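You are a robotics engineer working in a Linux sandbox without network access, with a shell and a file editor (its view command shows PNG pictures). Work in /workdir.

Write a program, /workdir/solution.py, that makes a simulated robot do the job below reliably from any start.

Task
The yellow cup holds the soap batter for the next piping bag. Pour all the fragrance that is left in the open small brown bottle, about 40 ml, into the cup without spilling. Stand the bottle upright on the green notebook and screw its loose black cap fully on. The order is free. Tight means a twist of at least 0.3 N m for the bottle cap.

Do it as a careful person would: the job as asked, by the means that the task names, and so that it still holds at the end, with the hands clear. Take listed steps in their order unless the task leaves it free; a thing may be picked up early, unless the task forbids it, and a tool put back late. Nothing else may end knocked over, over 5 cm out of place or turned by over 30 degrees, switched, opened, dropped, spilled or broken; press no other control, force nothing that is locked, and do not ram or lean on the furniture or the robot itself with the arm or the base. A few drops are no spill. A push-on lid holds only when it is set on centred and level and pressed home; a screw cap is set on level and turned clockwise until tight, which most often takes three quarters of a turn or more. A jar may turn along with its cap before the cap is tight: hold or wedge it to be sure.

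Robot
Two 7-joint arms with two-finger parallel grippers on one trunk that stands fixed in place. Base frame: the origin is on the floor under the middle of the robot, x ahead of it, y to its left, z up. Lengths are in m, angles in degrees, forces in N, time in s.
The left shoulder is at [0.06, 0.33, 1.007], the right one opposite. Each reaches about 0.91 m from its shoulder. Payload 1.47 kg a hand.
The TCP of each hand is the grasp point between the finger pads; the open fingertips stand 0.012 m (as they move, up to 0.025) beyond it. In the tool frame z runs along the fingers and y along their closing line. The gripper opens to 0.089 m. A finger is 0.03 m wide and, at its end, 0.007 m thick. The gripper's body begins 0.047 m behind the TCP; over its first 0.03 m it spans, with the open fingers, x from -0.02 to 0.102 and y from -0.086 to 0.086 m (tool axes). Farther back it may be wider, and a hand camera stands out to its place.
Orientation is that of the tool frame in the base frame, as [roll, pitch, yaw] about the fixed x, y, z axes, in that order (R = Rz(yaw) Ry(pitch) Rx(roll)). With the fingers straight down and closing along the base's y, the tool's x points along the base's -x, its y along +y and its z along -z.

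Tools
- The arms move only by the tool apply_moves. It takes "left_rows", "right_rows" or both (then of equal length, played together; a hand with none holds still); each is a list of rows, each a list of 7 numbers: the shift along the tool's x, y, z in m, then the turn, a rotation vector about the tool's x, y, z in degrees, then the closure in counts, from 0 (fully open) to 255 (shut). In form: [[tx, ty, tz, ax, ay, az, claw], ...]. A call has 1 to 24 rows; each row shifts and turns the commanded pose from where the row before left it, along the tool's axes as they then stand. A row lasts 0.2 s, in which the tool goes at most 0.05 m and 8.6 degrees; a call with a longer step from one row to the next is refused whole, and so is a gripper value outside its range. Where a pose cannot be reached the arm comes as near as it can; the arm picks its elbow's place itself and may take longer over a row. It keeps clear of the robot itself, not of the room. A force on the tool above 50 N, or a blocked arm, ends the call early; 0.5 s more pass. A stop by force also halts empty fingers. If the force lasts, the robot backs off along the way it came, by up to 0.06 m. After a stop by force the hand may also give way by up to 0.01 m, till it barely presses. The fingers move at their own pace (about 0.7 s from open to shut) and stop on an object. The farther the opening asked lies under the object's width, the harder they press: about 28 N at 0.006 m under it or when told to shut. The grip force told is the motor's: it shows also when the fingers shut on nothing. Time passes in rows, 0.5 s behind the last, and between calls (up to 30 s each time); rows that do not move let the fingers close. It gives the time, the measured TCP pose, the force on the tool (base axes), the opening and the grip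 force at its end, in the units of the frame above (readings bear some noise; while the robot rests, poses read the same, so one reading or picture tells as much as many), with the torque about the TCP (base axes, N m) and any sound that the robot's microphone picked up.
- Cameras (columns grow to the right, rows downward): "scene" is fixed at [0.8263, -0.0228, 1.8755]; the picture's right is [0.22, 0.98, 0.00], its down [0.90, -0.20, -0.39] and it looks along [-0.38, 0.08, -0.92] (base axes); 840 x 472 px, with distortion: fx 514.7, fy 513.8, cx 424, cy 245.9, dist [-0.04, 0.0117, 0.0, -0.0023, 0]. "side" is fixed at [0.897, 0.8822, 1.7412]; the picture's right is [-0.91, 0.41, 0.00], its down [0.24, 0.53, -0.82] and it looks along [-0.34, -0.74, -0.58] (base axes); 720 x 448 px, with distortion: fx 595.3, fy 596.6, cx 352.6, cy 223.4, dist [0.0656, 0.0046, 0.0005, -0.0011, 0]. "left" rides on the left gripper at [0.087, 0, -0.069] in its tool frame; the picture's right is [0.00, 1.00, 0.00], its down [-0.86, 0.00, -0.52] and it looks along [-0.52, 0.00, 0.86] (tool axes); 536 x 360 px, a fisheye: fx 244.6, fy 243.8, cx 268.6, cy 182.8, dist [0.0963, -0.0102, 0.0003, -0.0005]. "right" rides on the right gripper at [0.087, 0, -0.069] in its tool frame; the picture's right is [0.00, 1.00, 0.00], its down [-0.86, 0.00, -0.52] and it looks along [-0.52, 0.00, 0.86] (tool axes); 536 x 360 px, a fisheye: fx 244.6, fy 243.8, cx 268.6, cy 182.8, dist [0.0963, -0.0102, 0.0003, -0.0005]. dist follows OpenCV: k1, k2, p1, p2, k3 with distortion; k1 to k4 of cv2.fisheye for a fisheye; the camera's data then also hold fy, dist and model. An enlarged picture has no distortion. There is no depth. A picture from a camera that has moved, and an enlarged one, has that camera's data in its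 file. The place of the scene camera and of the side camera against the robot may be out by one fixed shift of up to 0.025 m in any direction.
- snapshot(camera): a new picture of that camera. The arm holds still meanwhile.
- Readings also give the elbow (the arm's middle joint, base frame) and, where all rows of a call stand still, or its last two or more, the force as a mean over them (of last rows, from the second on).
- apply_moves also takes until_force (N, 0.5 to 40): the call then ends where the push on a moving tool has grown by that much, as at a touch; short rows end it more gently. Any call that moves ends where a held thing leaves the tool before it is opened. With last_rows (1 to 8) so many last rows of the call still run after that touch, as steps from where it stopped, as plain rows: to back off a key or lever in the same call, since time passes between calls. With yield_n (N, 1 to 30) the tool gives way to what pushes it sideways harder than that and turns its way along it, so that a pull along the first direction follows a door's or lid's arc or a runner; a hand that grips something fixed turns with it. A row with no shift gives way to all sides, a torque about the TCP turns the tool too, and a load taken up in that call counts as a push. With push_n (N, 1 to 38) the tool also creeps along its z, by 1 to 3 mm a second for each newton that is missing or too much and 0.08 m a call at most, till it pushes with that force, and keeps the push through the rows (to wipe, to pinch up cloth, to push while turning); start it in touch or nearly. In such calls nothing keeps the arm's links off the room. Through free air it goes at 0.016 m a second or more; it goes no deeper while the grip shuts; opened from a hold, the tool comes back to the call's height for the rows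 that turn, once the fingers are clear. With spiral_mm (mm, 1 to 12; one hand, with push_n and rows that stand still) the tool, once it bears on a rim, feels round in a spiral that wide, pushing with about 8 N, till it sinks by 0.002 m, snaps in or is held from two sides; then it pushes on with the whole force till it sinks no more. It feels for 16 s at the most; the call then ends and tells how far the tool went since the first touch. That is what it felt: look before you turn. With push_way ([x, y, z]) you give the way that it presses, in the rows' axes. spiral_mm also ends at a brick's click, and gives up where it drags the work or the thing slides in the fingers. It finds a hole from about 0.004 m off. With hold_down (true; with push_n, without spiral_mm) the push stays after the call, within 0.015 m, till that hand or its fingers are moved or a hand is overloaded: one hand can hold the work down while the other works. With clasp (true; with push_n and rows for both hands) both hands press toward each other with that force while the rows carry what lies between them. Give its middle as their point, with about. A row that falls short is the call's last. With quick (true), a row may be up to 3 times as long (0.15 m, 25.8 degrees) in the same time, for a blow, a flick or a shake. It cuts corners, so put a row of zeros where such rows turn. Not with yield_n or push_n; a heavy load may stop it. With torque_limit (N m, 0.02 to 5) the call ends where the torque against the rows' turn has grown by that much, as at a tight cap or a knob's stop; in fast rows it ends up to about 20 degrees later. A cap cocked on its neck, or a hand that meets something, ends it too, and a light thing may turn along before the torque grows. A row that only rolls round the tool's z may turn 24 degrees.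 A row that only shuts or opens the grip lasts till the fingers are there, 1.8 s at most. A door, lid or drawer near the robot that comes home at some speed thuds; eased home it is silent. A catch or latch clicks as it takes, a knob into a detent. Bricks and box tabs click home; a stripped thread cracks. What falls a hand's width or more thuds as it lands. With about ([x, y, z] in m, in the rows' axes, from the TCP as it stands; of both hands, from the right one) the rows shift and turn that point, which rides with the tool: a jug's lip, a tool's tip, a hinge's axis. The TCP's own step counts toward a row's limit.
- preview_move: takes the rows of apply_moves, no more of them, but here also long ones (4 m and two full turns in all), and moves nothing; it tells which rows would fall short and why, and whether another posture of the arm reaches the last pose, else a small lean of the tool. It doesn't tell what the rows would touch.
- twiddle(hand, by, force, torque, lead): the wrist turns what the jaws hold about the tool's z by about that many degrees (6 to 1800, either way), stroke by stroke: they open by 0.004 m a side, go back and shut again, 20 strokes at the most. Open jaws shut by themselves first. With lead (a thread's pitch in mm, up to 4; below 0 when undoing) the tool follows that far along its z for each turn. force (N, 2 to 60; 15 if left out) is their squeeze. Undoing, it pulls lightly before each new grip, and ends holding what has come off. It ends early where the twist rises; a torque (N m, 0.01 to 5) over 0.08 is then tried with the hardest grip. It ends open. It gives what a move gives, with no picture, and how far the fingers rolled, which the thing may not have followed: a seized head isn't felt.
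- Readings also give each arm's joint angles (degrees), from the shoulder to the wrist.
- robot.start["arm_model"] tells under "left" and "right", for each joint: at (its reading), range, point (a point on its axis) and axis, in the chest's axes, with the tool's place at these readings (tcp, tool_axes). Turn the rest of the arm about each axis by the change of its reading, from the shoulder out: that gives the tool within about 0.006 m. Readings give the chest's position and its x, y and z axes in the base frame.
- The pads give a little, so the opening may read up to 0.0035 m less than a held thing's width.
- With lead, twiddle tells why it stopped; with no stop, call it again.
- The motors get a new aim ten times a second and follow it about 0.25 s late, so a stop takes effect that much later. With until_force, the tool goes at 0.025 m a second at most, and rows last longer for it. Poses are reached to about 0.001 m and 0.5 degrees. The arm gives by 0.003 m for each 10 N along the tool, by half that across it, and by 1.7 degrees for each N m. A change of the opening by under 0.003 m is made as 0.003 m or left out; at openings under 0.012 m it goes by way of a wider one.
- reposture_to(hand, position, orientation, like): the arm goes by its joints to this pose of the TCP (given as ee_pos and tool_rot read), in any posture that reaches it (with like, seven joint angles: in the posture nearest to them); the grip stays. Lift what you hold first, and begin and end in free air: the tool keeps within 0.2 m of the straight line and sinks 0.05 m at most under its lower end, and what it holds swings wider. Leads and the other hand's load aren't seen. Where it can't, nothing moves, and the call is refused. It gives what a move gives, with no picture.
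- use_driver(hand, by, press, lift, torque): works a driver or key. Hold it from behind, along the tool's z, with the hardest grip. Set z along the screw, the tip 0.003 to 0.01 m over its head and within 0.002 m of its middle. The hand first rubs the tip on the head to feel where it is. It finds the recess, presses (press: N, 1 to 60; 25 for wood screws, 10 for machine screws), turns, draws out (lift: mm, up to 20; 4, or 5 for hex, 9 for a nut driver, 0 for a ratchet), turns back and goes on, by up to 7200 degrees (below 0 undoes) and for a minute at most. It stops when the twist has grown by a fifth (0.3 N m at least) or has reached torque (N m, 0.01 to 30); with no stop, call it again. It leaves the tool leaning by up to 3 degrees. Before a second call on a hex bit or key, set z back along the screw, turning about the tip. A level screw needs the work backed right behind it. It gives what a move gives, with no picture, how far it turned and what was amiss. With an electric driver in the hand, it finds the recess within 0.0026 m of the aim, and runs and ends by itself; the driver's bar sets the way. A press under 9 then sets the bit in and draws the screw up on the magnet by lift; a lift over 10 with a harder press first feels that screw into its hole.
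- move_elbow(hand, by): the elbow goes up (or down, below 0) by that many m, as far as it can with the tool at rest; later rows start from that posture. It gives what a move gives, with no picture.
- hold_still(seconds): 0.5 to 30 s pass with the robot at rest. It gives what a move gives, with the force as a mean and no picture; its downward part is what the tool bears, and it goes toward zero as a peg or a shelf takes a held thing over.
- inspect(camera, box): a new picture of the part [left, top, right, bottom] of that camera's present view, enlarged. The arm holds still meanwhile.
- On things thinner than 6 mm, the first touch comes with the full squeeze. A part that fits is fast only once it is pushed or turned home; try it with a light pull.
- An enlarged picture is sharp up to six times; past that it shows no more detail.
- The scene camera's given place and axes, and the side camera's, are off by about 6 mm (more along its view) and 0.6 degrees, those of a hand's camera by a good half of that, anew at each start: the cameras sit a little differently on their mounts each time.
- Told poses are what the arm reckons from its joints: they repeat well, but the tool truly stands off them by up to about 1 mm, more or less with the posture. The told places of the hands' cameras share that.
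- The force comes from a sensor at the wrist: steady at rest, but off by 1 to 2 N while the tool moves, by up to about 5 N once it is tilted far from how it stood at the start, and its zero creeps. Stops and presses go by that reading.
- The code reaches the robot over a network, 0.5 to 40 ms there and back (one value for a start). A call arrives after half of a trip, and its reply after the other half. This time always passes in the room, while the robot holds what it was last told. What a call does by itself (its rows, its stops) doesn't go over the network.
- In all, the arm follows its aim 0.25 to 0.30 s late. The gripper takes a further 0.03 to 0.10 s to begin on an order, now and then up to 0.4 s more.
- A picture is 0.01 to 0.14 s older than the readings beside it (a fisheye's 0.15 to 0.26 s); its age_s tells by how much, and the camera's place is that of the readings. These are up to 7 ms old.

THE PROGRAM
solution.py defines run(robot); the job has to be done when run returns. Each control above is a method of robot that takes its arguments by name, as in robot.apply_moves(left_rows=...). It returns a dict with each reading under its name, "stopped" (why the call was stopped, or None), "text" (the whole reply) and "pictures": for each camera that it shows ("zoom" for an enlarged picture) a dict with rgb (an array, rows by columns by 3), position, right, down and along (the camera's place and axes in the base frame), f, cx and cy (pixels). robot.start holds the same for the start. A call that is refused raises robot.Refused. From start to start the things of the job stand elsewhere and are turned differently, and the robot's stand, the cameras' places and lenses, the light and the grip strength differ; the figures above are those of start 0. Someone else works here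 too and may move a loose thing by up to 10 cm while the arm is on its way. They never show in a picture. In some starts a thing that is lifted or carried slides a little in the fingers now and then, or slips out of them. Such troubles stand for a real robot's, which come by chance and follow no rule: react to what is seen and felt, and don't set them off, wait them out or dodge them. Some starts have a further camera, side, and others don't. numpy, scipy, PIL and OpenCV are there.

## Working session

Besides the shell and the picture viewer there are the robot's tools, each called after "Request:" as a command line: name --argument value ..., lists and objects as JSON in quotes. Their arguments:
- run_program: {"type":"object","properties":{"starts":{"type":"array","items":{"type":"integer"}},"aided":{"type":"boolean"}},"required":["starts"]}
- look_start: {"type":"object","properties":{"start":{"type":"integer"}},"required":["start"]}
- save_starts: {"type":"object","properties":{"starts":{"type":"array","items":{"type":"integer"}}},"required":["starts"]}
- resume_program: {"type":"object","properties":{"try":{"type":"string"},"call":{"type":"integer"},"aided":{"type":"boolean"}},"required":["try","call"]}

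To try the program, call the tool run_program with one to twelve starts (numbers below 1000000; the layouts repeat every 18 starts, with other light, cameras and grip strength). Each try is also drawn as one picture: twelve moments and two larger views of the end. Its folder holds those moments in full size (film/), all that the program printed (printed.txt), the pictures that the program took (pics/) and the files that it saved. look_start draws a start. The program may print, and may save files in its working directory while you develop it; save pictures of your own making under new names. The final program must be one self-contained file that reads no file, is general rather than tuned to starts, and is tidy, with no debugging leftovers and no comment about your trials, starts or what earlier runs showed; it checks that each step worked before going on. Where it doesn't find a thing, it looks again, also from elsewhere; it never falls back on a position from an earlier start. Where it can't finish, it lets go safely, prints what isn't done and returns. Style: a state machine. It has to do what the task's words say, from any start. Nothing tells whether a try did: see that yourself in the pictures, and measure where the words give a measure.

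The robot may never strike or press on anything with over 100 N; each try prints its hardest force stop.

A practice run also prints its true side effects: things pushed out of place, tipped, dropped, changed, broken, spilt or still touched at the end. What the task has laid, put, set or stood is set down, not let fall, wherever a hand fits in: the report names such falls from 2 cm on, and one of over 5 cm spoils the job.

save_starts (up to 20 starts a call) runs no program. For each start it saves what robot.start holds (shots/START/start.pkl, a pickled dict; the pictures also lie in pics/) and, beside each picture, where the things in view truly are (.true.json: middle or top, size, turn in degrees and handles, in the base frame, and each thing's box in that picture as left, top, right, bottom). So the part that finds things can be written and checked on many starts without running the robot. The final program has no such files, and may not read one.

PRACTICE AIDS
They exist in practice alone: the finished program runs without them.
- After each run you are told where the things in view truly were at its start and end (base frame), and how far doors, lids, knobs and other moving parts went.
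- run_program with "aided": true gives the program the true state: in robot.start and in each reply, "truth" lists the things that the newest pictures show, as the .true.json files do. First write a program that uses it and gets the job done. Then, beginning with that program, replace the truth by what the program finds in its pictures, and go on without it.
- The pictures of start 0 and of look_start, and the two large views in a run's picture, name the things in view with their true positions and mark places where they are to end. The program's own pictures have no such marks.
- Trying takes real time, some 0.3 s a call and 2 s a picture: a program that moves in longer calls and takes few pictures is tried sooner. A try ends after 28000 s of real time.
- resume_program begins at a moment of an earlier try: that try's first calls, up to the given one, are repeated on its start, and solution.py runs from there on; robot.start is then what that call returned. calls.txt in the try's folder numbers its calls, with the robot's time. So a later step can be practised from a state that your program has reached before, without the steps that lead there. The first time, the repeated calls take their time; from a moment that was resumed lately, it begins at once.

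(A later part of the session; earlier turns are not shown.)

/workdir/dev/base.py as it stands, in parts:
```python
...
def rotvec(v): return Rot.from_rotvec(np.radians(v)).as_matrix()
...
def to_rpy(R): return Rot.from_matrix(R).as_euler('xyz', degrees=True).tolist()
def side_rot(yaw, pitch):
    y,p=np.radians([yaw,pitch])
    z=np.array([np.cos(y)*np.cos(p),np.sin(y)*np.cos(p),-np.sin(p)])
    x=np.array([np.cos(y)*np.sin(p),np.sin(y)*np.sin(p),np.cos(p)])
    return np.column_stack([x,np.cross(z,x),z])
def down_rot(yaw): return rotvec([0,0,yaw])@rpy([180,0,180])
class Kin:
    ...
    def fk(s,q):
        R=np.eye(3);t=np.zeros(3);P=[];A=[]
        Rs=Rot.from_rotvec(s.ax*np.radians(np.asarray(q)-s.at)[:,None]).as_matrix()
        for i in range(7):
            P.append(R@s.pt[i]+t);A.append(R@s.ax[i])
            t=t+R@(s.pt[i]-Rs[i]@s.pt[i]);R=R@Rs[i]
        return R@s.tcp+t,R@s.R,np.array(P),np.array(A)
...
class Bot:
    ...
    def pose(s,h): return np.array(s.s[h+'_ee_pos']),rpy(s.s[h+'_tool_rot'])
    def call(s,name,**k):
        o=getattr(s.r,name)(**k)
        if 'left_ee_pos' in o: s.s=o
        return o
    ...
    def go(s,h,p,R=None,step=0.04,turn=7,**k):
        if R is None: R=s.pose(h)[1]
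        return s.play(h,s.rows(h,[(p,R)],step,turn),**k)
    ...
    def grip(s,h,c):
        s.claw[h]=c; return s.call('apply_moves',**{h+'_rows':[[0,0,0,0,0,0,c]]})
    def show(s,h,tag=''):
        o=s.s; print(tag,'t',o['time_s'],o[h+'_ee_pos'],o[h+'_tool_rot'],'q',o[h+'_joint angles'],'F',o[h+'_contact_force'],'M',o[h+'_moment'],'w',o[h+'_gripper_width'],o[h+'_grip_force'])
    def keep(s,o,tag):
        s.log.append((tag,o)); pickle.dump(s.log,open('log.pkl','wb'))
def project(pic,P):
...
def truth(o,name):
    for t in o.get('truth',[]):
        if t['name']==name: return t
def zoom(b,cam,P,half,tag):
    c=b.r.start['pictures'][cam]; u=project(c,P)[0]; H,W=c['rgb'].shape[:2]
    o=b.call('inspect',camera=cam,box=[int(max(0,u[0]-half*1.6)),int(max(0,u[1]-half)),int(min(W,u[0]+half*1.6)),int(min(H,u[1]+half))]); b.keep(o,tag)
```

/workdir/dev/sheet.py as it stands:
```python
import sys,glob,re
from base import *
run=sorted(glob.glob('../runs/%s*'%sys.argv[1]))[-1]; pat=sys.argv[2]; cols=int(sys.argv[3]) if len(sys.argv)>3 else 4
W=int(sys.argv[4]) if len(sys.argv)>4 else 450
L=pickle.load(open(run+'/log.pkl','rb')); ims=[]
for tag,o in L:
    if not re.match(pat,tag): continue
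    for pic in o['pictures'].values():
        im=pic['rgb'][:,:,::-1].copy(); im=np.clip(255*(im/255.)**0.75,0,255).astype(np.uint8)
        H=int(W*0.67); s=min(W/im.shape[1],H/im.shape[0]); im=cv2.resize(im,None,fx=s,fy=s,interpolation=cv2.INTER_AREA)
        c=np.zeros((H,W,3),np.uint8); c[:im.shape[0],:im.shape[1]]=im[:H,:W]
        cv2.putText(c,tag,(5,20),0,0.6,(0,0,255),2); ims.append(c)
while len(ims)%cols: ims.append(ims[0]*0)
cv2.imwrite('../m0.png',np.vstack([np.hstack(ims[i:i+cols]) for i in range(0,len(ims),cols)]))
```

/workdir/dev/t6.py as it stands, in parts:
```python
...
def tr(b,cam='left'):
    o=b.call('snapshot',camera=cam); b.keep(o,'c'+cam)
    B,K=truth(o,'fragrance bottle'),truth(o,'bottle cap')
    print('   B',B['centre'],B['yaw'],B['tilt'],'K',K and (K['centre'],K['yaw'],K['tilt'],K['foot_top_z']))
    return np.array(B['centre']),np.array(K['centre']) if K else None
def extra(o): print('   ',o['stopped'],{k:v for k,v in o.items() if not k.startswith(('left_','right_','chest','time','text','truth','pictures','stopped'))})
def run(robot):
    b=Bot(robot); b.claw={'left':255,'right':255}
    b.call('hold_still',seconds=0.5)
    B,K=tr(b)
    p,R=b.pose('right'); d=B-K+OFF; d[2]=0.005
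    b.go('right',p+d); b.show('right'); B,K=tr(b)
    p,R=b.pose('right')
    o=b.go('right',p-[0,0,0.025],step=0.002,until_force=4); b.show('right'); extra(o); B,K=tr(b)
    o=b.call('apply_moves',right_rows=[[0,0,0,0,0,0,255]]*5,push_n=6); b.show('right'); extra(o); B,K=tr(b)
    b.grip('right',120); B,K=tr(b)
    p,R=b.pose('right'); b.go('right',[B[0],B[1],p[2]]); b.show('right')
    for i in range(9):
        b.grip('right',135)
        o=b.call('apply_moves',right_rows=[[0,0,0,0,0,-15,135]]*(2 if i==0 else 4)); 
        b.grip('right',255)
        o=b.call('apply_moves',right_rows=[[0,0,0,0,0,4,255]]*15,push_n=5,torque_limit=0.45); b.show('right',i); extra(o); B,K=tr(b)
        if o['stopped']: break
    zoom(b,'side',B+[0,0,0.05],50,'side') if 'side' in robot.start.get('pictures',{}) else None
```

```bash
cd /workdir/dev; cat $(ls -d ../runs/* | tail -1)/printed.txt | cut -c1-400 | head -30; python3 sheet.py '' 'c|s' 5 360; tail -3 $(ls -d ../runs/* | tail -1)/calls.txt
```

```text
   B [0.563, -0.019, 0.956] 32.0 0 K ([0.573, -0.02, 1.021], 73.0, 1, [1.013, 1.029])
 t 50.6 [0.5526, -0.0183, 1.0521] [-180.0, 0.3, -4.9] q [36.0, 22.2, -5.1, 74.0, 2.2, 84.2, 36.0] F [-0.1, 0.0, 0.1] M [-0.02, -0.01, 0.0] w 0.0287 28.2
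   B [0.563, -0.019, 0.956] 32.0 0 K ([0.562, -0.019, 1.026], 73.0, 1, [1.017, 1.034])
STOP stopped in row 12 (right hand): the force on the tool changed by as much as was asked; the commanded pose now lies on the row's line, as far along as the tool got
 t 53.4 [0.5531, -0.0187, 1.0367] [179.8, 0.2, -5.0] q [36.1, 22.0, -5.0, 76.8, 1.8, 81.5, 36.1] F [0.7, 0.0, 0.6] M [-0.03, -0.01, 0.01] w 0.0287 27.5
    stopped in row 12 (right hand): the force on the tool changed by as much as was asked; the commanded pose now lies on the row's line, as far along as the tool got {"right joints allow a turn about the tool's z of": [140.0, -220.0]}
   B [0.563, -0.019, 0.956] 32.0 0 K ([0.563, -0.019, 1.01], 73.0, 0, [1.002, 1.018])
 t 55.0 [0.553, -0.0187, 1.0367] [179.9, 0.0, -5.0] q [36.1, 21.8, -5.0, 77.2, 1.8, 81.2, 36.2] F [0.5, -0.6, 5.7] M [-0.11, 0.04, 0.01] w 0.0287 28.8
    None {"right joints allow a turn about the tool's z of": [140.0, -220.0]}
   B [0.563, -0.019, 0.956] 32.0 0 K ([0.563, -0.019, 1.01], 73.0, 0, [1.002, 1.018])
   B [0.563, -0.019, 0.956] 32.0 0 K ([0.563, -0.019, 1.01], 73.0, 0, [1.002, 1.018])
 t 57.2 [0.5628, -0.0189, 1.033] [179.8, 0.0, -5.0] q [35.5, 23.7, -5.1, 74.9, 1.9, 81.6, 35.6] F [-0.3, 0.0, 0.2] M [-0.01, -0.05, 0.0] w 0.0467 0.0
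0 t 63.6 [0.5633, -0.0191, 1.0316] [-179.9, 0.0, -35.0] q [37.8, 23.7, -8.2, 75.4, 3.4, 81.1, 64.7] F [0.1, -1.4, 4.2] M [-0.04, 0.15, 0.03] w 0.0287 28.3
    None {"right joints allow a turn about the tool's z of": [120.0, -250.0]}
   B [0.563, -0.019, 0.956] 32.0 0 K ([0.563, -0.019, 1.01], 13.0, 0, [1.002, 1.018])
1 t 70.9 [0.5632, -0.0195, 1.0276] [-179.9, 0.0, -35.1] q [37.0, 23.5, -7.1, 76.2, 2.9, 80.4, 65.0] F [0.9, -1.4, 4.2] M [-0.04, -0.05, 0.02] w 0.0287 28.2
    None {"right joints allow a turn about the tool's z of": [120.0, -250.0]}
   B [0.563, -0.019, 0.956] 32.0 0 K ([0.563, -0.019, 1.009], -47.0, 0, [1.001, 1.017])
2 t 78.2 [0.5627, -0.0189, 1.0239] [180.0, 0.0, -35.1] q [36.3, 23.4, -6.1, 76.9, 2.4, 79.7, 65.4] F [0.0, -1.2, 4.5] M [-0.07, 0.05, 0.03] w 0.0287 27.5
    None {"right joints allow a turn about the tool's z of": [120.0, -250.0]}
   B [0.563, -0.019, 0.956] 32.0 0 K ([0.563, -0.019, 1.009], -107.0, 0, [1.001, 1.017])
3 t 85.9 [0.5632, -0.019, 1.0199] [-180.0, 0.0, -34.8] q [35.5, 23.5, -5.1, 77.4, 2.1, 79.3, 65.3] F [-0.9, -2.0, 4.4] M [-0.04, 0.11, 0.02] w 0.0284 27.7
    None {"right joints allow a turn about the tool's z of": [110.0, -250.0]}
   B [0.563, -0.019, 0.956] 32.0 0 K ([0.563, -0.019, 1.008], -166.0, 0, [1.0, 1.016])
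4 t 93.2 [0.5632, -0.0194, 1.016] [-179.9, 0.0, -34.9] q [34.9, 23.3, -4.2, 78.3, 1.7, 78.4, 65.5] F [0.8, -1.1, 5.4] M [-0.02, -0.01, 0.02] w 0.0287 27.7
    None {"right joints allow a turn about the tool's z of": [110.0, -250.0]}
   B [0.563, -0.019, 0.956] 32.0 0 K ([0.563, -0.019, 1.008], 134.0, 0, [1.0, 1.016])
5 t 98.1 [0.5629, -0.0193, 1.0142] [179.9, 0.1, 22.6] q [28.7, 23.4, 4.0, 78.4, -1.8, 78.4, 10.2] F [0.7, -0.3, 1.3] M [0.02, 0.02, -0.12] w 0.0284 27.7
    stopped in row 3 (right hand): the torque grew by the amount asked; the commanded pose is now the measured one {"right joints allow a turn about the tool's z of": [170.0, -190.0]}
   B [0.562, -0.019, 0.956] 31.0 0 K ([0.562, -0.019, 1.008], 132.0, 0, [1.0, 1.016])
73 97.1 s apply_moves
74 98.1 s apply_moves
75 98.1 s snapshot
```

```bash
cd /workdir/dev; sed -n 34,50p ../runs/010_start2/calls.txt | tr '\n' ';'; python3 - <<'E'
s=open('t6.py').read()
s=s[:s.index('def run')]+'''
def run(robot):
    b=Bot(robot); b.claw={'left':255,'right':120}
    b.call('hold_still',seconds=0.5)
    B,K=tr(b)
    P=np.array([B[0],B[1],1.028])
    for i in range(4):
        b.grip('right',135); b.go('right',P,down_rot(-185+35),turn=8)
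        b.grip('right',255); b.show('right','grip')
        o=b.call('apply_moves',right_rows=[[0,0,0,0,0,5,255]]*14,torque_limit=0.2); b.show('right',i); print(o['stopped']); B,K=tr(b)
    b.grip('right',135); b.go('right',P,down_rot(-185+35),turn=8); b.grip('right',255)
    for i in range(30):
        o=b.call('apply_moves',right_rows=[[0,0,0,0,0,2,255]]+[[0,0,0,0,0,0,255]]*3)
        print(i,o['right_tool_rot'],o['right_moment'],o['left_moment'],o['right_contact_force'],truth(o,'bottle cap')['yaw'],truth(o,'fragrance bottle')['yaw'],o['right_gripper_width'],o['stopped'],[k for k in o if not k.startswith(('left','right','chest','time','text','truth','pictures','stopped'))])
    tr(b)
'''
open('t6.py','w').write(s)
E
cat base.py t6.py > ../solution.py
```

```text
34 48.8 s apply_moves;35 49.8 s hold_still;36 49.8 s snapshot;37 50.6 s apply_moves;38 50.6 s snapshot;39 53.4 s apply_moves;40 53.4 s snapshot;41 55.0 s apply_moves;42 55.0 s snapshot;43 56.4 s apply_moves;44 56.4 s snapshot;45 57.2 s apply_moves;46 58.1 s apply_moves;47 59.1 s apply_moves;48 60.1 s apply_moves;49 63.6 s apply_moves;50 63.6 s snapshot;
```

Request:
resume_program --try "010_start2" --call 45 --aided true

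```text
start 2: the program ran to its end; ended at 135 s after 56 calls; force stops 0; side effects: fragrance is still touched; fragrance/cap is still touched; picture: runs/011_start2/film.png
truly, at the start (base frame, m): fragrance bottle middle [0.633, 0.053, 0.956], turned 16.0 degrees; plastic cup middle [0.637, 0.31, 0.959], turned -178.0 degrees; notebook middle [0.582, -0.232, 0.906], turned -5.0 degrees; bottle cap middle [0.5, 0.05, 0.908], turned -90.0 degrees
truly, at the end (base frame, m): fragrance bottle middle [0.563, -0.019, 0.956], turned 31.0 degrees; plastic cup middle [0.637, 0.31, 0.959], turned -178.0 degrees; notebook middle [0.582, -0.232, 0.906], turned -5.0 degrees; bottle cap middle [0.563, -0.019, 1.007], turned 94.0 degrees; star nozzle middle [0.769, -0.11, 0.909], turned -163.0 degrees; tare key middle [0.762, -0.299, 0.935], slid to -0.0 (shut 0.0, open 0.002); blue piping bag middle [0.763, 0.267, 0.914]; yellow clip bar middle [0.917, 0.048, 0.905], turned to 52.0 degrees (shut 0.0, open 60.0); clear piping bag middle [0.924, -0.11, 0.908]; bag clip middle [0.937, 0.031, 0.906], turned 25.0 degrees; yellow clip hook middle [0.961, 0.047, 0.905], turned to -0.0 degrees (shut 0.0, open 20.0); digital scale middle [0.861, -0.313, 0.921], turned -135.0 degrees
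truly, parts that move: tare key slides from 0 (shut) to 2 (open) mm: -0 at the start, -0 to -0 on the way, -0 at the end; yellow clip bar turns from 0 (shut) to 60 (open) degrees: 52 at the start, 52 to 52 on the way, 52 at the end; yellow clip hook turns from 0 (shut) to 20 (open) degrees: -0 at the start, -0 to -0 on the way, -0 at the end
 [179.8, 0.2, 14.0] [-0.04, -0.01, 0.01] [-0.08, -0.04, -0.06] [0.4, -1.6, -0.1] 137.0 32.0 0.0287 None []
8 [179.8, 0.2, 12.4] [0.0, 0.0, 0.02] [-0.04, -0.03, -0.07] [0.3, -1.0, 0.3] 136.0 32.0 0.0287 None []
9 [179.8, 0.2, 10.2] [0.01, 0.01, 0.01] [-0.02, 0.0, -0.07] [0.2, -0.6, 0.1] 134.0 32.0 0.0287 None []
10 [179.8, 0.2, 8.1] [0.04, 0.01, 0.01] [-0.01, -0.03, -0.06] [0.2, -0.7, 0.0] 131.0 32.0 0.0287 None []
11 [179.8, 0.2, 5.9] [0.01, 0.03, 0.01] [-0.01, -0.02, -0.07] [0.2, -0.3, -0.1] 129.0 32.0 0.0287 None []
12 [179.9, 0.2, 4.3] [-0.01, -0.01, 0.02] [-0.01, -0.02, -0.09] [-0.1, -0.2, 0.0] 128.0 32.0 0.0287 None []
13 [179.9, 0.1, 2.1] [0.02, 0.01, 0.01] [-0.01, -0.01, -0.07] [0.0, -0.4, 0.2] 126.0 32.0 0.0287 None []
14 [179.9, 0.1, 0.0] [0.03, 0.0, 0.02] [-0.01, -0.01, -0.08] [0.0, -0.4, 0.0] 123.0 32.0 0.0287 None []
15 [179.9, 0.1, -1.8] [0.01, -0.03, 0.01] [0.01, 0.0, -0.06] [-0.2, -0.2, 0.0] 122.0 32.0 0.0287 None []
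16 [179.9, 0.1, -4.0] [0.04, 0.02, 0.02] [0.0, 0.0, -0.09] [0.1, -0.3, 0.1] 119.0 32.0 0.0287 None []
17 [179.9, 0.1, -6.1] [0.01, 0.01, 0.01] [0.0, -0.01, -0.08] [-0.1, -0.2, -0.1] 117.0 32.0 0.0287 None []
18 [179.9, 0.1, -7.9] [0.01, 0.0, 0.02] [0.01, -0.01, -0.08] [-0.1, -0.1, 0.1] 115.0 32.0 0.0287 None []
19 [179.9, 0.1, -9.9] [0.01, 0.03, 0.01] [0.01, -0.03, -0.08] [0.2, -0.2, 0.0] 114.0 32.0 0.0287 None []
20 [179.9, 0.1, -12.0] [-0.01, 0.0, 0.02] [0.01, -0.01, -0.06] [0.0, -0.1, 0.0] 111.0 32.0 0.0287 None []
21 [179.9, 0.1, -13.9] [-0.01, 0.01, 0.01] [0.01, -0.02, -0.06] [0.0, -0.1, 0.0] 110.0 32.0 0.0287 None []
22 [179.9, 0.1, -16.0] [-0.01, -0.01, 0.01] [0.01, -0.01, -0.07] [-0.1, -0.1, -0.1] 107.0 32.0 0.0287 None []
23 [179.9, 0.1, -18.0] [-0.07, 0.0, 0.01] [-0.02, 0.0, -0.03] [0.6, -0.9, 0.3] 105.0 32.0 0.0287 None []
24 [179.9, 0.0, -19.9] [0.02, 0.0, 0.01] [0.01, 0.0, -0.02] [0.1, -0.8, 0.0] 104.0 32.0 0.0287 None []
25 [179.9, 0.0, -22.0] [-0.01, 0.02, 0.01] [0.01, 0.01, -0.03] [0.2, -0.4, 0.2] 101.0 32.0 0.0287 None []
26 [179.9, 0.1, -23.9] [0.0, 0.0, 0.06] [0.01, 0.01, -0.07] [0.0, -0.4, 0.3] 100.0 32.0 0.0287 None []
27 [179.9, 0.1, -25.7] [0.0, -0.04, 0.09] [0.01, 0.01, -0.1] [-0.2, -0.3, 0.0] 98.0 32.0 0.0287 None []
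28 [179.9, 0.1, -27.6] [0.02, 0.0, 0.13] [0.0, 0.01, -0.16] [0.0, -0.6, 0.2] 96.0 32.0 0.0287 None []
29 [179.9, 0.0, -29.5] [0.0, -0.02, 0.17] [0.0, 0.01, -0.2] [-0.1, -0.5, 0.3] 94.0 31.0 0.0287 None []
   B [0.563, -0.019, 0.956] 31.0 0 K ([0.563, -0.019, 1.007], 94.0, 0, [0.999, 1.015])
```

```bash
cd /workdir/dev; cat $(ls -d ../runs/* | tail -1)/printed.txt | cut -c1-200 | head -32
```

```text
   B [0.563, -0.019, 0.956] 32.0 0 K ([0.563, -0.019, 1.01], 73.0, 0, [1.002, 1.018])
grip t 62.4 [0.5634, -0.0191, 1.0285] [179.8, 0.2, 29.7] q [31.8, 23.7, 0.0, 75.5, -0.2, 80.9, 2.1] F [1.2, -2.0, 0.3] M [-0.08, -0.06, 0.0] w 0.0287 27.9
0 t 65.8 [0.5632, -0.0195, 1.028] [179.9, -0.1, -40.1] q [38.3, 23.7, -8.8, 76.0, 3.5, 80.7, 69.8] F [1.0, -1.3, -0.1] M [0.01, 0.0, 0.01] w 0.0287 27.3
None
   B [0.563, -0.019, 0.956] 32.0 0 K ([0.562, -0.019, 1.01], 3.0, 0, [1.001, 1.018])
grip t 70.3 [0.5633, -0.0191, 1.0276] [179.9, -0.3, 30.2] q [30.7, 23.2, 1.4, 76.5, -0.6, 80.0, 1.9] F [0.9, -1.6, 0.5] M [-0.03, 0.0, -0.01] w 0.0284 27.8
1 t 73.7 [0.5627, -0.0195, 1.0271] [-179.5, -0.3, -39.8] q [37.3, 22.9, -7.3, 77.3, 2.8, 79.5, 69.9] F [1.5, -1.7, 0.1] M [-0.17, -0.05, 0.01] w 0.0284 28.1
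None
   B [0.562, -0.019, 0.956] 32.0 0 K ([0.562, -0.019, 1.009], -67.0, 0, [1.001, 1.017])
grip t 78.2 [0.5627, -0.0197, 1.0284] [-179.8, -0.1, 30.0] q [29.6, 23.3, 2.7, 76.2, -0.9, 80.4, 2.2] F [0.0, -0.5, 0.1] M [0.01, -0.01, 0.0] w 0.0287 27.8
2 t 81.5 [0.5632, -0.0194, 1.0281] [-179.9, 0.2, -40.0] q [38.9, 23.7, -9.8, 76.1, 4.2, 80.5, 69.2] F [-0.6, -0.1, 0.0] M [0.01, -0.09, 0.02] w 0.0287 28.4
None
   B [0.563, -0.019, 0.956] 32.0 0 K ([0.563, -0.019, 1.009], -137.0, 0, [1.001, 1.017])
grip t 85.8 [0.5636, -0.0192, 1.0284] [-179.9, 0.0, 29.8] q [31.4, 23.6, 0.3, 75.8, -0.1, 80.6, 1.9] F [0.3, 0.0, 2.3] M [-0.03, -0.05, 0.0] w 0.0287 27.4
3 t 89.3 [0.5637, -0.0194, 1.0278] [180.0, -0.1, -40.1] q [38.0, 23.7, -8.4, 75.9, 3.3, 80.6, 69.8] F [-0.7, -1.1, 0.4] M [-0.01, -0.05, 0.02] w 0.0287 27.4
None
   B [0.563, -0.019, 0.956] 32.0 0 K ([0.563, -0.019, 1.008], 153.0, 0, [1.0, 1.016])
0 [179.8, 0.2, 28.0] [0.01, -0.04, 0.02] [-0.05, -0.06, -0.09] [0.5, -1.3, 0.0] 151.0 32.0 0.0287 None []
1 [179.8, 0.2, 26.1] [0.04, -0.01, 0.01] [-0.05, -0.05, -0.09] [0.3, -1.1, -0.1] 149.0 32.0 0.0287 None []
2 [179.8, 0.2, 24.3] [0.01, 0.0, 0.01] [-0.03, -0.03, -0.1] [0.1, -0.5, -0.2] 148.0 32.0 0.0287 None []
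3 [179.8, 0.2, 22.3] [0.0, 0.0, 0.01] [-0.02, -0.02, -0.1] [0.1, -0.3, -0.1] 146.0 32.0 0.0287 None []
4 [179.9, 0.2, 20.2] [0.04, 0.02, 0.01] [-0.01, -0.01, -0.1] [0.1, -0.4, -0.1] 144.0 32.0 0.0287 None []
5 [179.9, 0.2, 18.0] [0.01, -0.02, 0.01] [0.0, -0.03, -0.1] [0.1, -0.1, -0.1] 141.0 32.0 0.0287 None []
6 [179.9, 0.2, 15.9] [0.02, -0.01, 0.02] [0.0, -0.02, -0.1] [0.0, -0.3, -0.1] 139.0 32.0 0.0287 None []
7 [179.8, 0.2, 14.0] [-0.04, -0.01, 0.01] [-0.08, -0.04, -0.06] [0.4, -1.6, -0.1] 137.0 32.0 0.0287 None []
8 [179.8, 0.2, 12.4] [0.0, 0.0, 0.02] [-0.04, -0.03, -0.07] [0.3, -1.0, 0.3] 136.0 32.0 0.0287 None []
9 [179.8, 0.2, 10.2] [0.01, 0.01, 0.01] [-0.02, 0.0, -0.07] [0.2, -0.6, 0.1] 134.0 32.0 0.0287 None []
10 [179.8, 0.2, 8.1] [0.04, 0.01, 0.01] [-0.01, -0.03, -0.06] [0.2, -0.7, 0.0] 131.0 32.0 0.0287 None []
11 [179.8, 0.2, 5.9] [0.01, 0.03, 0.01] [-0.01, -0.02, -0.07] [0.2, -0.3, -0.1] 129.0 32.0 0.0287 None []
12 [179.9, 0.2, 4.3] [-0.01, -0.01, 0.02] [-0.01, -0.02, -0.09] [-0.1, -0.2, 0.0] 128.0 32.0 0.0287 None []
13 [179.9, 0.1, 2.1] [0.02, 0.01, 0.01] [-0.01, -0.01, -0.07] [0.0, -0.4, 0.2] 126.0 32.0 0.0287 None []
14 [179.9, 0.1, 0.0] [0.03, 0.0, 0.02] [-0.01, -0.01, -0.08] [0.0, -0.4, 0.0] 123.0 32.0 0.0287 None []
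```

```bash
cd /workdir/dev; tail -2 ../runs/011_start2/calls.txt; python3 - <<'E'
s=open('t6.py').read()
s=s[:s.index('def run')]+'''
def run(robot):
    b=Bot(robot); b.claw={'left':255,'right':255}
    B,K=tr(b)
    P=np.array([B[0],B[1],1.028])
    b.grip('right',135); b.go('right',P,down_rot(-185+35),turn=8); b.grip('right',255)
    for i in range(16):
        o=b.call('apply_moves',right_rows=[[0,0,0,0,0,2,255]]+[[0,0,0,0,0,0,255]]*3)
        print(i,o['right_tool_rot'],o['right_moment'],o['left_moment'],o['right_contact_force'],truth(o,'bottle cap')['yaw'],truth(o,'fragrance bottle')['yaw'],o['right_gripper_width'],o['stopped'],[k for k in o if not k.startswith(('left','right','chest','time','text','truth','pictures','stopped'))])
        if o['right_moment'][2]>0.62: break
    tr(b)
'''
open('t7.py','w').write(s)
s=s[:s.index('def run')]+'''
def run(robot):
    b=Bot(robot); b.claw={'left':255,'right':255}
    b.call('hold_still',seconds=0.5)
    B,K=tr(b); p0,R=b.pose('right')
    for off in ([0.001,0,0],[0.002,0,0],[0,0.002,0],[-0.003,0,0],[0,0.003,0],[0.004,0,0]):
        print('OFF',off)
        p,_=b.pose('right'); b.go('right',[p[0],p[1],1.052],R,step=0.005); B,K=tr(b)
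        p,_=b.pose('right'); d=B-K+off; d[2]=0
        b.go('right',p+d,R); B,K=tr(b)
        p,_=b.pose('right')
        o=b.go('right',p-[0,0,0.02],R,step=0.0015,until_force=4); b.show('right'); B,K=tr(b)
        if K[2]>1.013:
            o=b.call('apply_moves',right_rows=[[0,0,0,0,0,0,255]]*5,push_n=8,spiral_mm=5); b.show('right'); extra(o); B,K=tr(b)
'''
open('t8.py','w').write(s)
E
cat base.py t7.py > ../solution.py
```

```text
100 135.2 s apply_moves
101 135.2 s snapshot
```

Request:
resume_program --try "011_start2" --call 100 --aided true

```text
start 2: the program ran to its end; ended at 161 s after 21 calls; force stops 0; side effects: fragrance is still touched; fragrance/cap is still touched; picture: runs/012_start2/film.png
truly, at the start (base frame, m): fragrance bottle middle [0.633, 0.053, 0.956], turned 16.0 degrees; plastic cup middle [0.637, 0.31, 0.959], turned -178.0 degrees; notebook middle [0.582, -0.232, 0.906], turned -5.0 degrees; bottle cap middle [0.5, 0.05, 0.908], turned -90.0 degrees
truly, at the end (base frame, m): fragrance bottle middle [0.562, -0.019, 0.956], turned 31.0 degrees; plastic cup middle [0.637, 0.31, 0.959], turned -178.0 degrees; notebook middle [0.582, -0.232, 0.906], turned -5.0 degrees; bottle cap middle [0.562, -0.019, 1.007], turned 71.0 degrees; star nozzle middle [0.769, -0.11, 0.909], turned -163.0 degrees; tare key middle [0.762, -0.299, 0.935], slid to -0.0 (shut 0.0, open 0.002); blue piping bag middle [0.763, 0.267, 0.914]; yellow clip bar middle [0.917, 0.048, 0.905], turned to 52.0 degrees (shut 0.0, open 60.0); clear piping bag middle [0.924, -0.11, 0.908]; bag clip middle [0.937, 0.031, 0.906], turned 25.0 degrees; yellow clip hook middle [0.961, 0.047, 0.905], turned to -0.0 degrees (shut 0.0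, open 20.0); digital scale middle [0.861, -0.313, 0.921], turned -135.0 degrees
truly, parts that move: tare key slides from 0 (shut) to 2 (open) mm: -0 at the start, -0 to -0 on the way, -0 at the end; yellow clip bar turns from 0 (shut) to 60 (open) degrees: 52 at the start, 52 to 52 on the way, 52 at the end; yellow clip hook turns from 0 (shut) to 20 (open) degrees: -0 at the start, -0 to -0 on the way, -0 at the end
   B [0.563, -0.019, 0.956] 31.0 0 K ([0.563, -0.019, 1.007], 94.0, 0, [0.999, 1.015])
0 [179.8, 0.1, 28.5] [0.01, 0.0, 0.2] [-0.05, -0.02, -0.25] [0.7, -1.4, 0.2] 93.0 31.0 0.0287 None []
1 [179.8, 0.0, 26.6] [-0.01, 0.03, 0.23] [-0.02, -0.03, -0.29] [0.7, -1.1, 0.3] 91.0 31.0 0.0287 None []
2 [179.8, 0.0, 24.6] [-0.02, 0.01, 0.27] [-0.05, -0.01, -0.33] [0.8, -1.5, 0.1] 89.0 31.0 0.0287 None []
3 [179.9, 0.4, 22.7] [-0.07, -0.07, 0.32] [-0.08, 0.09, -0.35] [0.8, -1.4, 0.1] 87.0 31.0 0.0287 None []
4 [179.8, 0.2, 20.6] [-0.04, -0.07, 0.36] [-0.06, 0.02, -0.41] [0.9, -1.9, 0.1] 85.0 31.0 0.0287 None []
5 [179.8, 0.2, 19.0] [-0.04, 0.01, 0.39] [-0.06, 0.02, -0.44] [0.6, -1.5, 0.2] 84.0 31.0 0.0287 None []
6 [179.9, 0.3, 16.7] [-0.14, -0.07, 0.45] [-0.08, 0.07, -0.46] [1.2, -2.1, 0.0] 81.0 31.0 0.0287 None []
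7 [179.8, 0.1, 14.8] [-0.09, -0.05, 0.48] [-0.09, -0.04, -0.53] [1.1, -2.1, -0.1] 79.0 31.0 0.0287 None []
8 [179.8, 0.1, 13.2] [-0.03, 0.0, 0.5] [-0.07, 0.0, -0.56] [0.8, -1.6, 0.0] 78.0 31.0 0.0287 None []
9 [179.9, 0.1, 10.8] [-0.07, -0.02, 0.52] [-0.04, -0.03, -0.57] [0.8, -1.7, 0.1] 76.0 31.0 0.0287 None []
10 [179.7, 0.1, 9.2] [-0.08, 0.0, 0.54] [-0.11, 0.01, -0.57] [0.3, -2.7, 0.4] 74.0 31.0 0.0287 None []
11 [179.9, 0.0, 7.1] [-0.15, 0.01, 0.54] [-0.07, -0.03, -0.57] [0.7, -2.7, 0.1] 72.0 31.0 0.0287 None []
12 [179.7, 0.0, 5.3] [-0.08, 0.01, 0.59] [-0.13, -0.04, -0.65] [0.8, -3.0, 0.2] 71.0 31.0 0.0287 None []
13 [179.8, 0.2, 3.0] [-0.12, -0.08, 0.59] [-0.1, -0.1, -0.62] [2.0, -2.6, 0.0] 71.0 31.0 0.0287 None []
14 [-180.0, -0.1, 1.0] [-0.1, -0.05, 0.54] [-0.02, -0.14, -0.6] [2.6, -2.1, -0.1] 71.0 31.0 0.0287 None []
15 [179.9, -0.2, -1.2] [-0.05, -0.06, 0.48] [-0.08, -0.1, -0.54] [1.8, -2.1, 0.0] 71.0 31.0 0.0287 None []
   B [0.562, -0.019, 0.956] 31.0 0 K ([0.562, -0.019, 1.007], 71.0, 1, [0.999, 1.015])
```

```bash
cd /workdir/dev; cat base.py t8.py > ../solution.py
```

```text
(no output)
```

Request:
resume_program --try "009_start2" --call 34 --aided true

```text
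start 2: the program ran to its end; ended at 118 s after 50 calls; force stops 0; side effects: fragrance is still touched; fragrance/cap is still touched; picture: runs/013_start2/film.png
truly, at the start (base frame, m): fragrance bottle middle [0.633, 0.053, 0.956], turned 16.0 degrees; plastic cup middle [0.637, 0.31, 0.959], turned -178.0 degrees; notebook middle [0.582, -0.232, 0.906], turned -5.0 degrees; bottle cap middle [0.5, 0.05, 0.908], turned -90.0 degrees
truly, at the end (base frame, m): fragrance bottle middle [0.562, -0.019, 0.956], turned 31.0 degrees; plastic cup middle [0.637, 0.31, 0.959], turned -178.0 degrees; notebook middle [0.582, -0.232, 0.906], turned -5.0 degrees; bottle cap middle [0.561, -0.019, 1.01], turned 73.0 degrees; star nozzle middle [0.769, -0.11, 0.909], turned -163.0 degrees; tare key middle [0.762, -0.299, 0.935], slid to -0.0 (shut 0.0, open 0.002); blue piping bag middle [0.763, 0.267, 0.914]; yellow clip bar middle [0.917, 0.048, 0.905], turned to 52.0 degrees (shut 0.0, open 60.0); clear piping bag middle [0.924, -0.11, 0.908]; bag clip middle [0.937, 0.031, 0.906], turned 25.0 degrees; yellow clip hook middle [0.961, 0.047, 0.905], turned to -0.0 degrees (shut 0.0, open 20.0); digital scale middle [0.861, -0.313, 0.921], turned -135.0 degrees
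truly, parts that move: tare key slides from 0 (shut) to 2 (open) mm: -0 at the start, -0 to -0 on the way, -0 at the end; yellow clip bar turns from 0 (shut) to 60 (open) degrees: 52 at the start, 52 to 52 on the way, 52 at the end; yellow clip hook turns from 0 (shut) to 20 (open) degrees: -0 at the start, -0 to -0 on the way, -0 at the end
 held from two sides; the commanded pose is now the measured one {"right joints allow a turn about the tool's z of": [140.0, -220.0], 'the right tool went since the first touch': [0.0028, -0.0002, -0.0096]}
   B [0.562, -0.02, 0.956] 31.0 0 K ([0.562, -0.02, 1.01], 73.0, 0, [1.002, 1.018])
OFF [0, 0.003, 0]
   B [0.562, -0.02, 0.956] 31.0 0 K ([0.562, -0.02, 1.026], 73.0, 1, [1.018, 1.035])
   B [0.562, -0.02, 0.956] 31.0 0 K ([0.563, -0.017, 1.026], 73.0, 1, [1.018, 1.035])
STOP stopped in row 8 (right hand): the force on the tool changed by as much as was asked; the commanded pose now lies on the row's line, as far along as the tool got
 t 94.0 [0.5514, -0.0162, 1.0459] [-179.8, 0.3, -4.8] q [35.0, 21.9, -3.5, 75.4, 1.6, 82.9, 36.4] F [-0.2, -0.1, 0.7] M [-0.01, -0.02, -0.01] w 0.0287 27.7
   B [0.562, -0.02, 0.956] 31.0 0 K ([0.562, -0.017, 1.02], 73.0, 1, [1.012, 1.029])
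 t 100.1 [0.5497, -0.0187, 1.0361] [179.1, 0.2, -5.2] q [35.3, 21.7, -3.4, 77.2, 0.7, 81.8, 37.2] F [0.7, -0.5, 0.9] M [0.02, -0.01, -0.01] w 0.0287 27.5
    stopped in row 5 (right hand): it sank and bears again, or is held from two sides; the commanded pose is now the measured one {"right joints allow a turn about the tool's z of": [140.0, -220.0], 'the right tool went since the first touch': [-0.0018, -0.0025, -0.0098]}
   B [0.562, -0.02, 0.956] 31.0 1 K ([0.561, -0.02, 1.01], 73.0, 1, [1.002, 1.019])
OFF [0.004, 0, 0]
   B [0.562, -0.02, 0.956] 31.0 1 K ([0.561, -0.019, 1.026], 73.0, 1, [1.018, 1.035])
   B [0.562, -0.02, 0.956] 31.0 1 K ([0.566, -0.02, 1.026], 73.0, 1, [1.018, 1.035])
STOP stopped in row 8 (right hand): the force on the tool changed by as much as was asked; the commanded pose now lies on the row's line, as far along as the tool got
 t 104.4 [0.5551, -0.0198, 1.0461] [-179.7, 0.2, -4.8] q [34.3, 22.1, -3.3, 75.0, 1.6, 82.9, 35.9] F [-0.3, 0.0, 0.7] M [-0.01, 0.0, 0.0] w 0.0287 27.9
   B [0.562, -0.02, 0.956] 31.0 1 K ([0.566, -0.02, 1.02], 73.0, 1, [1.012, 1.029])
 t 118.4 [0.5499, -0.0175, 1.0361] [179.2, 0.3, -5.3] q [34.8, 21.9, -2.8, 76.9, 0.5, 82.0, 37.5] F [0.3, -0.8, 0.7] M [0.05, 0.0, -0.04] w 0.0287 28.2
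    stopped in row 5 (right hand): it sank and bears again, or is held from two sides; the commanded pose is now the measured one {"right joints allow a turn about the tool's z of": [140.0, -220.0], 'the right tool went since the first touch': [-0.006, 0.0023, -0.0098]}
   B [0.562, -0.019, 0.956] 31.0 1 K ([0.561, -0.019, 1.01], 73.0, 1, [1.002, 1.019])
```

```bash
cd /workdir/dev; cat $(ls -d ../runs/* | tail -1)/printed.txt | grep -v ^STOP | sed 's/q \[[^]]*\]//' | cut -c1-330 | head -32
```

```text
   B [0.563, -0.019, 0.956] 32.0 0 K ([0.573, -0.02, 1.021], 73.0, 1, [1.013, 1.029])
OFF [0.001, 0, 0]
   B [0.563, -0.019, 0.956] 32.0 0 K ([0.572, -0.021, 1.025], 73.0, 1, [1.017, 1.033])
   B [0.563, -0.019, 0.956] 32.0 0 K ([0.564, -0.018, 1.025], 73.0, 1, [1.017, 1.033])
 t 53.4 [0.5547, -0.0174, 1.0465] [-179.9, 0.3, -4.9]  F [0.0, 0.0, 0.9] M [0.0, 0.0, 0.0] w 0.0287 28.2
   B [0.563, -0.019, 0.956] 32.0 0 K ([0.564, -0.018, 1.02], 73.0, 1, [1.012, 1.028])
 t 58.8 [0.5523, -0.0185, 1.036] [179.0, 0.2, -4.8]  F [0.0, 0.6, 0.3] M [0.01, 0.0, 0.01] w 0.0287 27.5
    stopped in row 5 (right hand): it sank and bears again, or is held from two sides; the commanded pose is now the measured one {"right joints allow a turn about the tool's z of": [140.0, -220.0], 'the right tool went since the first touch': [-0.0026, -0.0015, -0.0104]}
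   B [0.563, -0.02, 0.956] 32.0 0 K ([0.563, -0.02, 1.01], 73.0, 0, [1.002, 1.018])
OFF [0.002, 0, 0]
   B [0.563, -0.019, 0.956] 32.0 0 K ([0.564, -0.02, 1.026], 73.0, 1, [1.018, 1.035])
   B [0.563, -0.02, 0.956] 32.0 0 K ([0.565, -0.019, 1.026], 73.0, 1, [1.018, 1.035])
 t 63.1 [0.554, -0.0177, 1.0458] [-179.8, 0.0, -4.8]  F [-0.1, 0.0, 0.8] M [-0.01, -0.01, -0.01] w 0.0287 27.6
   B [0.563, -0.02, 0.956] 32.0 0 K ([0.565, -0.018, 1.02], 73.0, 1, [1.012, 1.029])
 t 68.6 [0.5512, -0.0187, 1.0358] [178.9, -0.2, -4.9]  F [0.1, 0.2, 1.2] M [0.02, 0.01, -0.01] w 0.0287 27.5
    stopped in row 5 (right hand): it sank and bears again, or is held from two sides; the commanded pose is now the measured one {"right joints allow a turn about the tool's z of": [140.0, -220.0], 'the right tool went since the first touch': [-0.0028, -0.0014, -0.0099]}
   B [0.563, -0.02, 0.956] 32.0 0 K ([0.562, -0.02, 1.01], 73.0, 0, [1.002, 1.018])
OFF [0, 0.002, 0]
   B [0.563, -0.02, 0.956] 32.0 0 K ([0.563, -0.02, 1.026], 73.0, 1, [1.018, 1.035])
   B [0.563, -0.02, 0.956] 32.0 0 K ([0.563, -0.018, 1.026], 73.0, 1, [1.018, 1.035])
 t 72.5 [0.5514, -0.0173, 1.0461] [179.8, 0.7, -4.9]  F [-0.2, 0.0, 0.7] M [-0.02, 0.01, -0.01] w 0.0287 28.0
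   B [0.563, -0.02, 0.956] 32.0 0 K ([0.562, -0.018, 1.02], 73.0, 1, [1.012, 1.029])
 t 77.9 [0.5503, -0.0195, 1.0363] [179.1, 0.2, -4.9]  F [0.3, -0.1, 0.7] M [0.04, 0.01, 0.0] w 0.0287 27.7
    stopped in row 5 (right hand): it sank and bears again, or is held from two sides; the commanded pose is now the measured one {"right joints allow a turn about the tool's z of": [140.0, -220.0], 'the right tool went since the first touch': [-0.0017, -0.0023, -0.0097]}
   B [0.562, -0.02, 0.956] 32.0 1 K ([0.561, -0.02, 1.01], 73.0, 1, [1.002, 1.019])
OFF [-0.003, 0, 0]
   B [0.562, -0.02, 0.956] 32.0 1 K ([0.562, -0.02, 1.026], 73.0, 1, [1.017, 1.034])
   B [0.562, -0.02, 0.956] 32.0 1 K ([0.559, -0.02, 1.026], 73.0, 2, [1.017, 1.035])
 t 82.2 [0.5477, -0.0193, 1.0457] [-179.6, 0.0, -4.9]  F [-0.3, -0.1, 0.5] M [0.0, -0.02, -0.01] w 0.0287 28.2
   B [0.562, -0.02, 0.956] 32.0 0 K ([0.559, -0.02, 1.02], 73.0, 2, [1.012, 1.029])
 t 89.8 [0.5511, -0.019, 1.0361] [179.0, 0.6, -4.8]  F [0.1, 0.5, -0.1] M [0.04, -0.02, 0.01] w 0.0287 28.3
    stopped in row 5 (right hand): it sank and bears again, or is held from two sides; the commanded pose is now the measured one {"right joints allow a turn about the tool's z of": [140.0, -220.0], 'the right tool went since the first touch': [0.0028, -0.0002, -0.0096]}
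```

```bash
cd /workdir/dev; cat > t9.py <<'E'
def run(robot):
    b=Bot(robot)
    b.call('reposture_to',hand='right',position=[0.36,-0.4,1.2],orientation=[180,0,180])
    cam=robot.start['pictures']['side']
    k=Kin(robot.start,'left')
    for like,p,R in (([20,40,40,90,70,-55,-70],[0.72,0.05,1.10],side_rot(0,20)),([20,40,40,90,0,-55,0],[0.62,0.05,1.10],side_rot(-35,0)),([20,10,0,90,0,90,0],[0.55,0.15,1.08],down_rot(150))):
        try: b.call('reposture_to',hand='left',position=p,orientation=to_rpy(R),like=like)
        except robot.Refused as e: print(e); continue
        b.show('left'); o=b.call('hold_still',seconds=0.5); q=o['left_joint angles']; P=k.fk(q)[2]
        for c in ('side','scene'):
            zoom(b,c,P[4],150,c); b.log[-1][1]['q']=q
        b.keep({'pictures':{}},'x')
    for h in ('left','right'):
        for i in range(2):
            b.go(h,b.pose(h)[0]+[0.03,0.02,0.01],b.pose(h)[1]@rotvec([5,10,15])); b.call('hold_still',seconds=0.5)
            o=b.call('snapshot',camera=h); pic=o['pictures'][h]; p,R=b.pose(h); print(h,R.T@(pic['position']-p),R.T@pic['along'],R.T@pic['right'], list(o))
E
cat base.py t9.py > ../solution.py
```

```text
(no output)
```

Request:
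run_program --starts '[8]' --aided true

```text
start 8: the program ran to its end; ended at 24 s after 25 calls; force stops 0; side effects: none; picture: runs/014_start8/film.png
truly, at the start (base frame, m): fragrance bottle middle [0.68, 0.13, 0.956], turned -68.0 degrees; plastic cup middle [0.652, 0.276, 0.959], turned -126.0 degrees; notebook middle [0.536, -0.241, 0.906], turned -96.0 degrees; bottle cap middle [0.55, 0.05, 0.908], turned -90.0 degrees
truly, at the end (base frame, m): fragrance bottle middle [0.68, 0.13, 0.956], turned -68.0 degrees; plastic cup middle [0.652, 0.276, 0.959], turned -126.0 degrees; notebook middle [0.536, -0.241, 0.906], turned -96.0 degrees; bottle cap middle [0.55, 0.05, 0.908], turned -90.0 degrees; blue piping bag middle [0.813, 0.267, 0.914]; leaf nozzle middle [0.869, 0.417, 0.91], turned 67.0 degrees; teaspoon middle [0.63, -0.47, 0.907], turned -15.0 degrees; star nozzle middle [0.819, -0.11, 0.909], turned -163.0 degrees; soap raspberry middle [0.918, 0.462, 0.984], turned -51.0 degrees; soap raspberry middle [0.956, 0.416, 0.984], turned -51.0 degrees; yellow clip bar middle [0.967, 0.048, 0.905], turned to 52.0 degrees (shut 0.0, open 60.0); silicone spatula middle [0.587, -0.58, 0.904], turned -6.0 degrees; soap raspberry middle [0.986, 0.381, 0.984], turned -51.0 degrees; soap raspberry middle [0.95, 0.453, 0.985], turned -51.0 degrees; soap raspberry middle [1.004, 0.361, 0.983], turned -51.0 degrees; soap raspberry middle [1.017, 0.333, 0.983], turned -51.0 degrees
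truly, parts that move: yellow clip bar turns from 0 (shut) to 60 (open) degrees: 52 at the start, 52 to 52 on the way, 52 at the end; tare key slides from 0 (shut) to 2 (open) mm: -0 at the start, -0 to -0 on the way, -0 at the end; yellow clip hook turns from 0 (shut) to 20 (open) degrees: -0 at the start, -0 to -0 on the way, -0 at the end
 t 6.2 [0.7204, 0.0502, 1.1] [179.8, -70.2, 0.3] q [17.1, 38.1, 35.8, 76.7, 79.1, -50.9, -82.7] F [0.0, -0.4, 0.8] M [0.03, 0.11, 0.04] w 0.0888 0.1
 t 9.5 [0.6201, 0.0501, 1.1002] [178.3, -89.9, -33.2] q [-40.7, 74.9, 99.3, 131.0, 15.6, -56.1, -86.5] F [1.0, -0.9, -0.2] M [0.0, -0.03, 0.02] w 0.0888 0.0
 t 14.0 [0.5501, 0.1505, 1.0802] [179.8, -0.1, -30.0] q [11.9, 9.0, 9.1, 87.6, -1.2, 83.5, -9.1] F [0.4, 0.0, 0.1] M [0.0, 0.04, 0.0] w 0.0888 0.1
left [ 0.0878  0.0004 -0.0692] [-0.5165  0.0007  0.8563] [-0.0002  1.     -0.001 ] ['stopped', 'text', 'taken', 'truth', 'pictures']
left [ 0.0875  0.     -0.069 ] [-0.5164  0.0009  0.8564] [ 0.0005  1.     -0.0007] ['stopped', 'text', 'taken', 'truth', 'pictures']
right [ 0.0853 -0.0004 -0.0689] [-0.5177 -0.001   0.8556] [-0.0004  1.0001  0.001 ] ['stopped', 'text', 'taken', 'truth', 'pictures']
right [ 0.0852 -0.0003 -0.0694] [-0.5182 -0.0008  0.8552] [-0.0001  1.      0.0009] ['stopped', 'text', 'taken', 'truth', 'pictures']
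```

```bash
cd /workdir/dev; cat > caps.py <<'E'
import glob
from base import *
run=sorted(glob.glob('../runs/014*'))[-1]
L=pickle.load(open(run+'/log.pkl','rb')); st=pickle.load(open('../shots/8/start.pkl','rb')); k=Kin(st,'left')
ims=[]
for tag,o in L:
    if tag=='x': continue
    pic=o['pictures']['zoom']; im=pic['rgb'][:,:,::-1].copy(); im=np.clip(255*(im/255.)**0.75,0,255).astype(np.uint8)
    p,R,P,A=k.fk(o['q']); W=P[4]; z=R[:,2]; a6=A[5]; a5=-A[4]; F=P[6]
    def sph(c,r,col):
        u=project(pic,c)[0]; d=(c-pic['position'])@pic['along']; cv2.circle(im,tuple(u.astype(int)),int(r*pic['f']/d),col,1)
    sph(W,0.045,(0,0,255)); sph(W+0.05*a6,0.045,(0,255,0)); sph(W-0.05*a6,0.045,(255,0,0)); sph(F-0.097*z,0.045,(0,255,255)); sph(F-0.04*z,0.045,(0,255,255)); sph(p,0.01,(255,0,255))
    for t in (0.1,0.2,0.3): sph(W-t*a5,0.045,(255,255,0))
    sph(P[3],0.06,(255,255,0))
    c=np.zeros((440,640,3),np.uint8); im=cv2.resize(im,None,fx=min(640/im.shape[1],440/im.shape[0]),fy=min(640/im.shape[1],440/im.shape[0])); c[:im.shape[0],:im.shape[1]]=im[:440,:640]; ims.append(c)
while len(ims)<6: ims.append(ims[0]*0)
cv2.imwrite('../m0.png',np.vstack([np.hstack(ims[0::2]),np.hstack(ims[1::2])]))
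E
python3 caps.py
```

```text
(no output)
```

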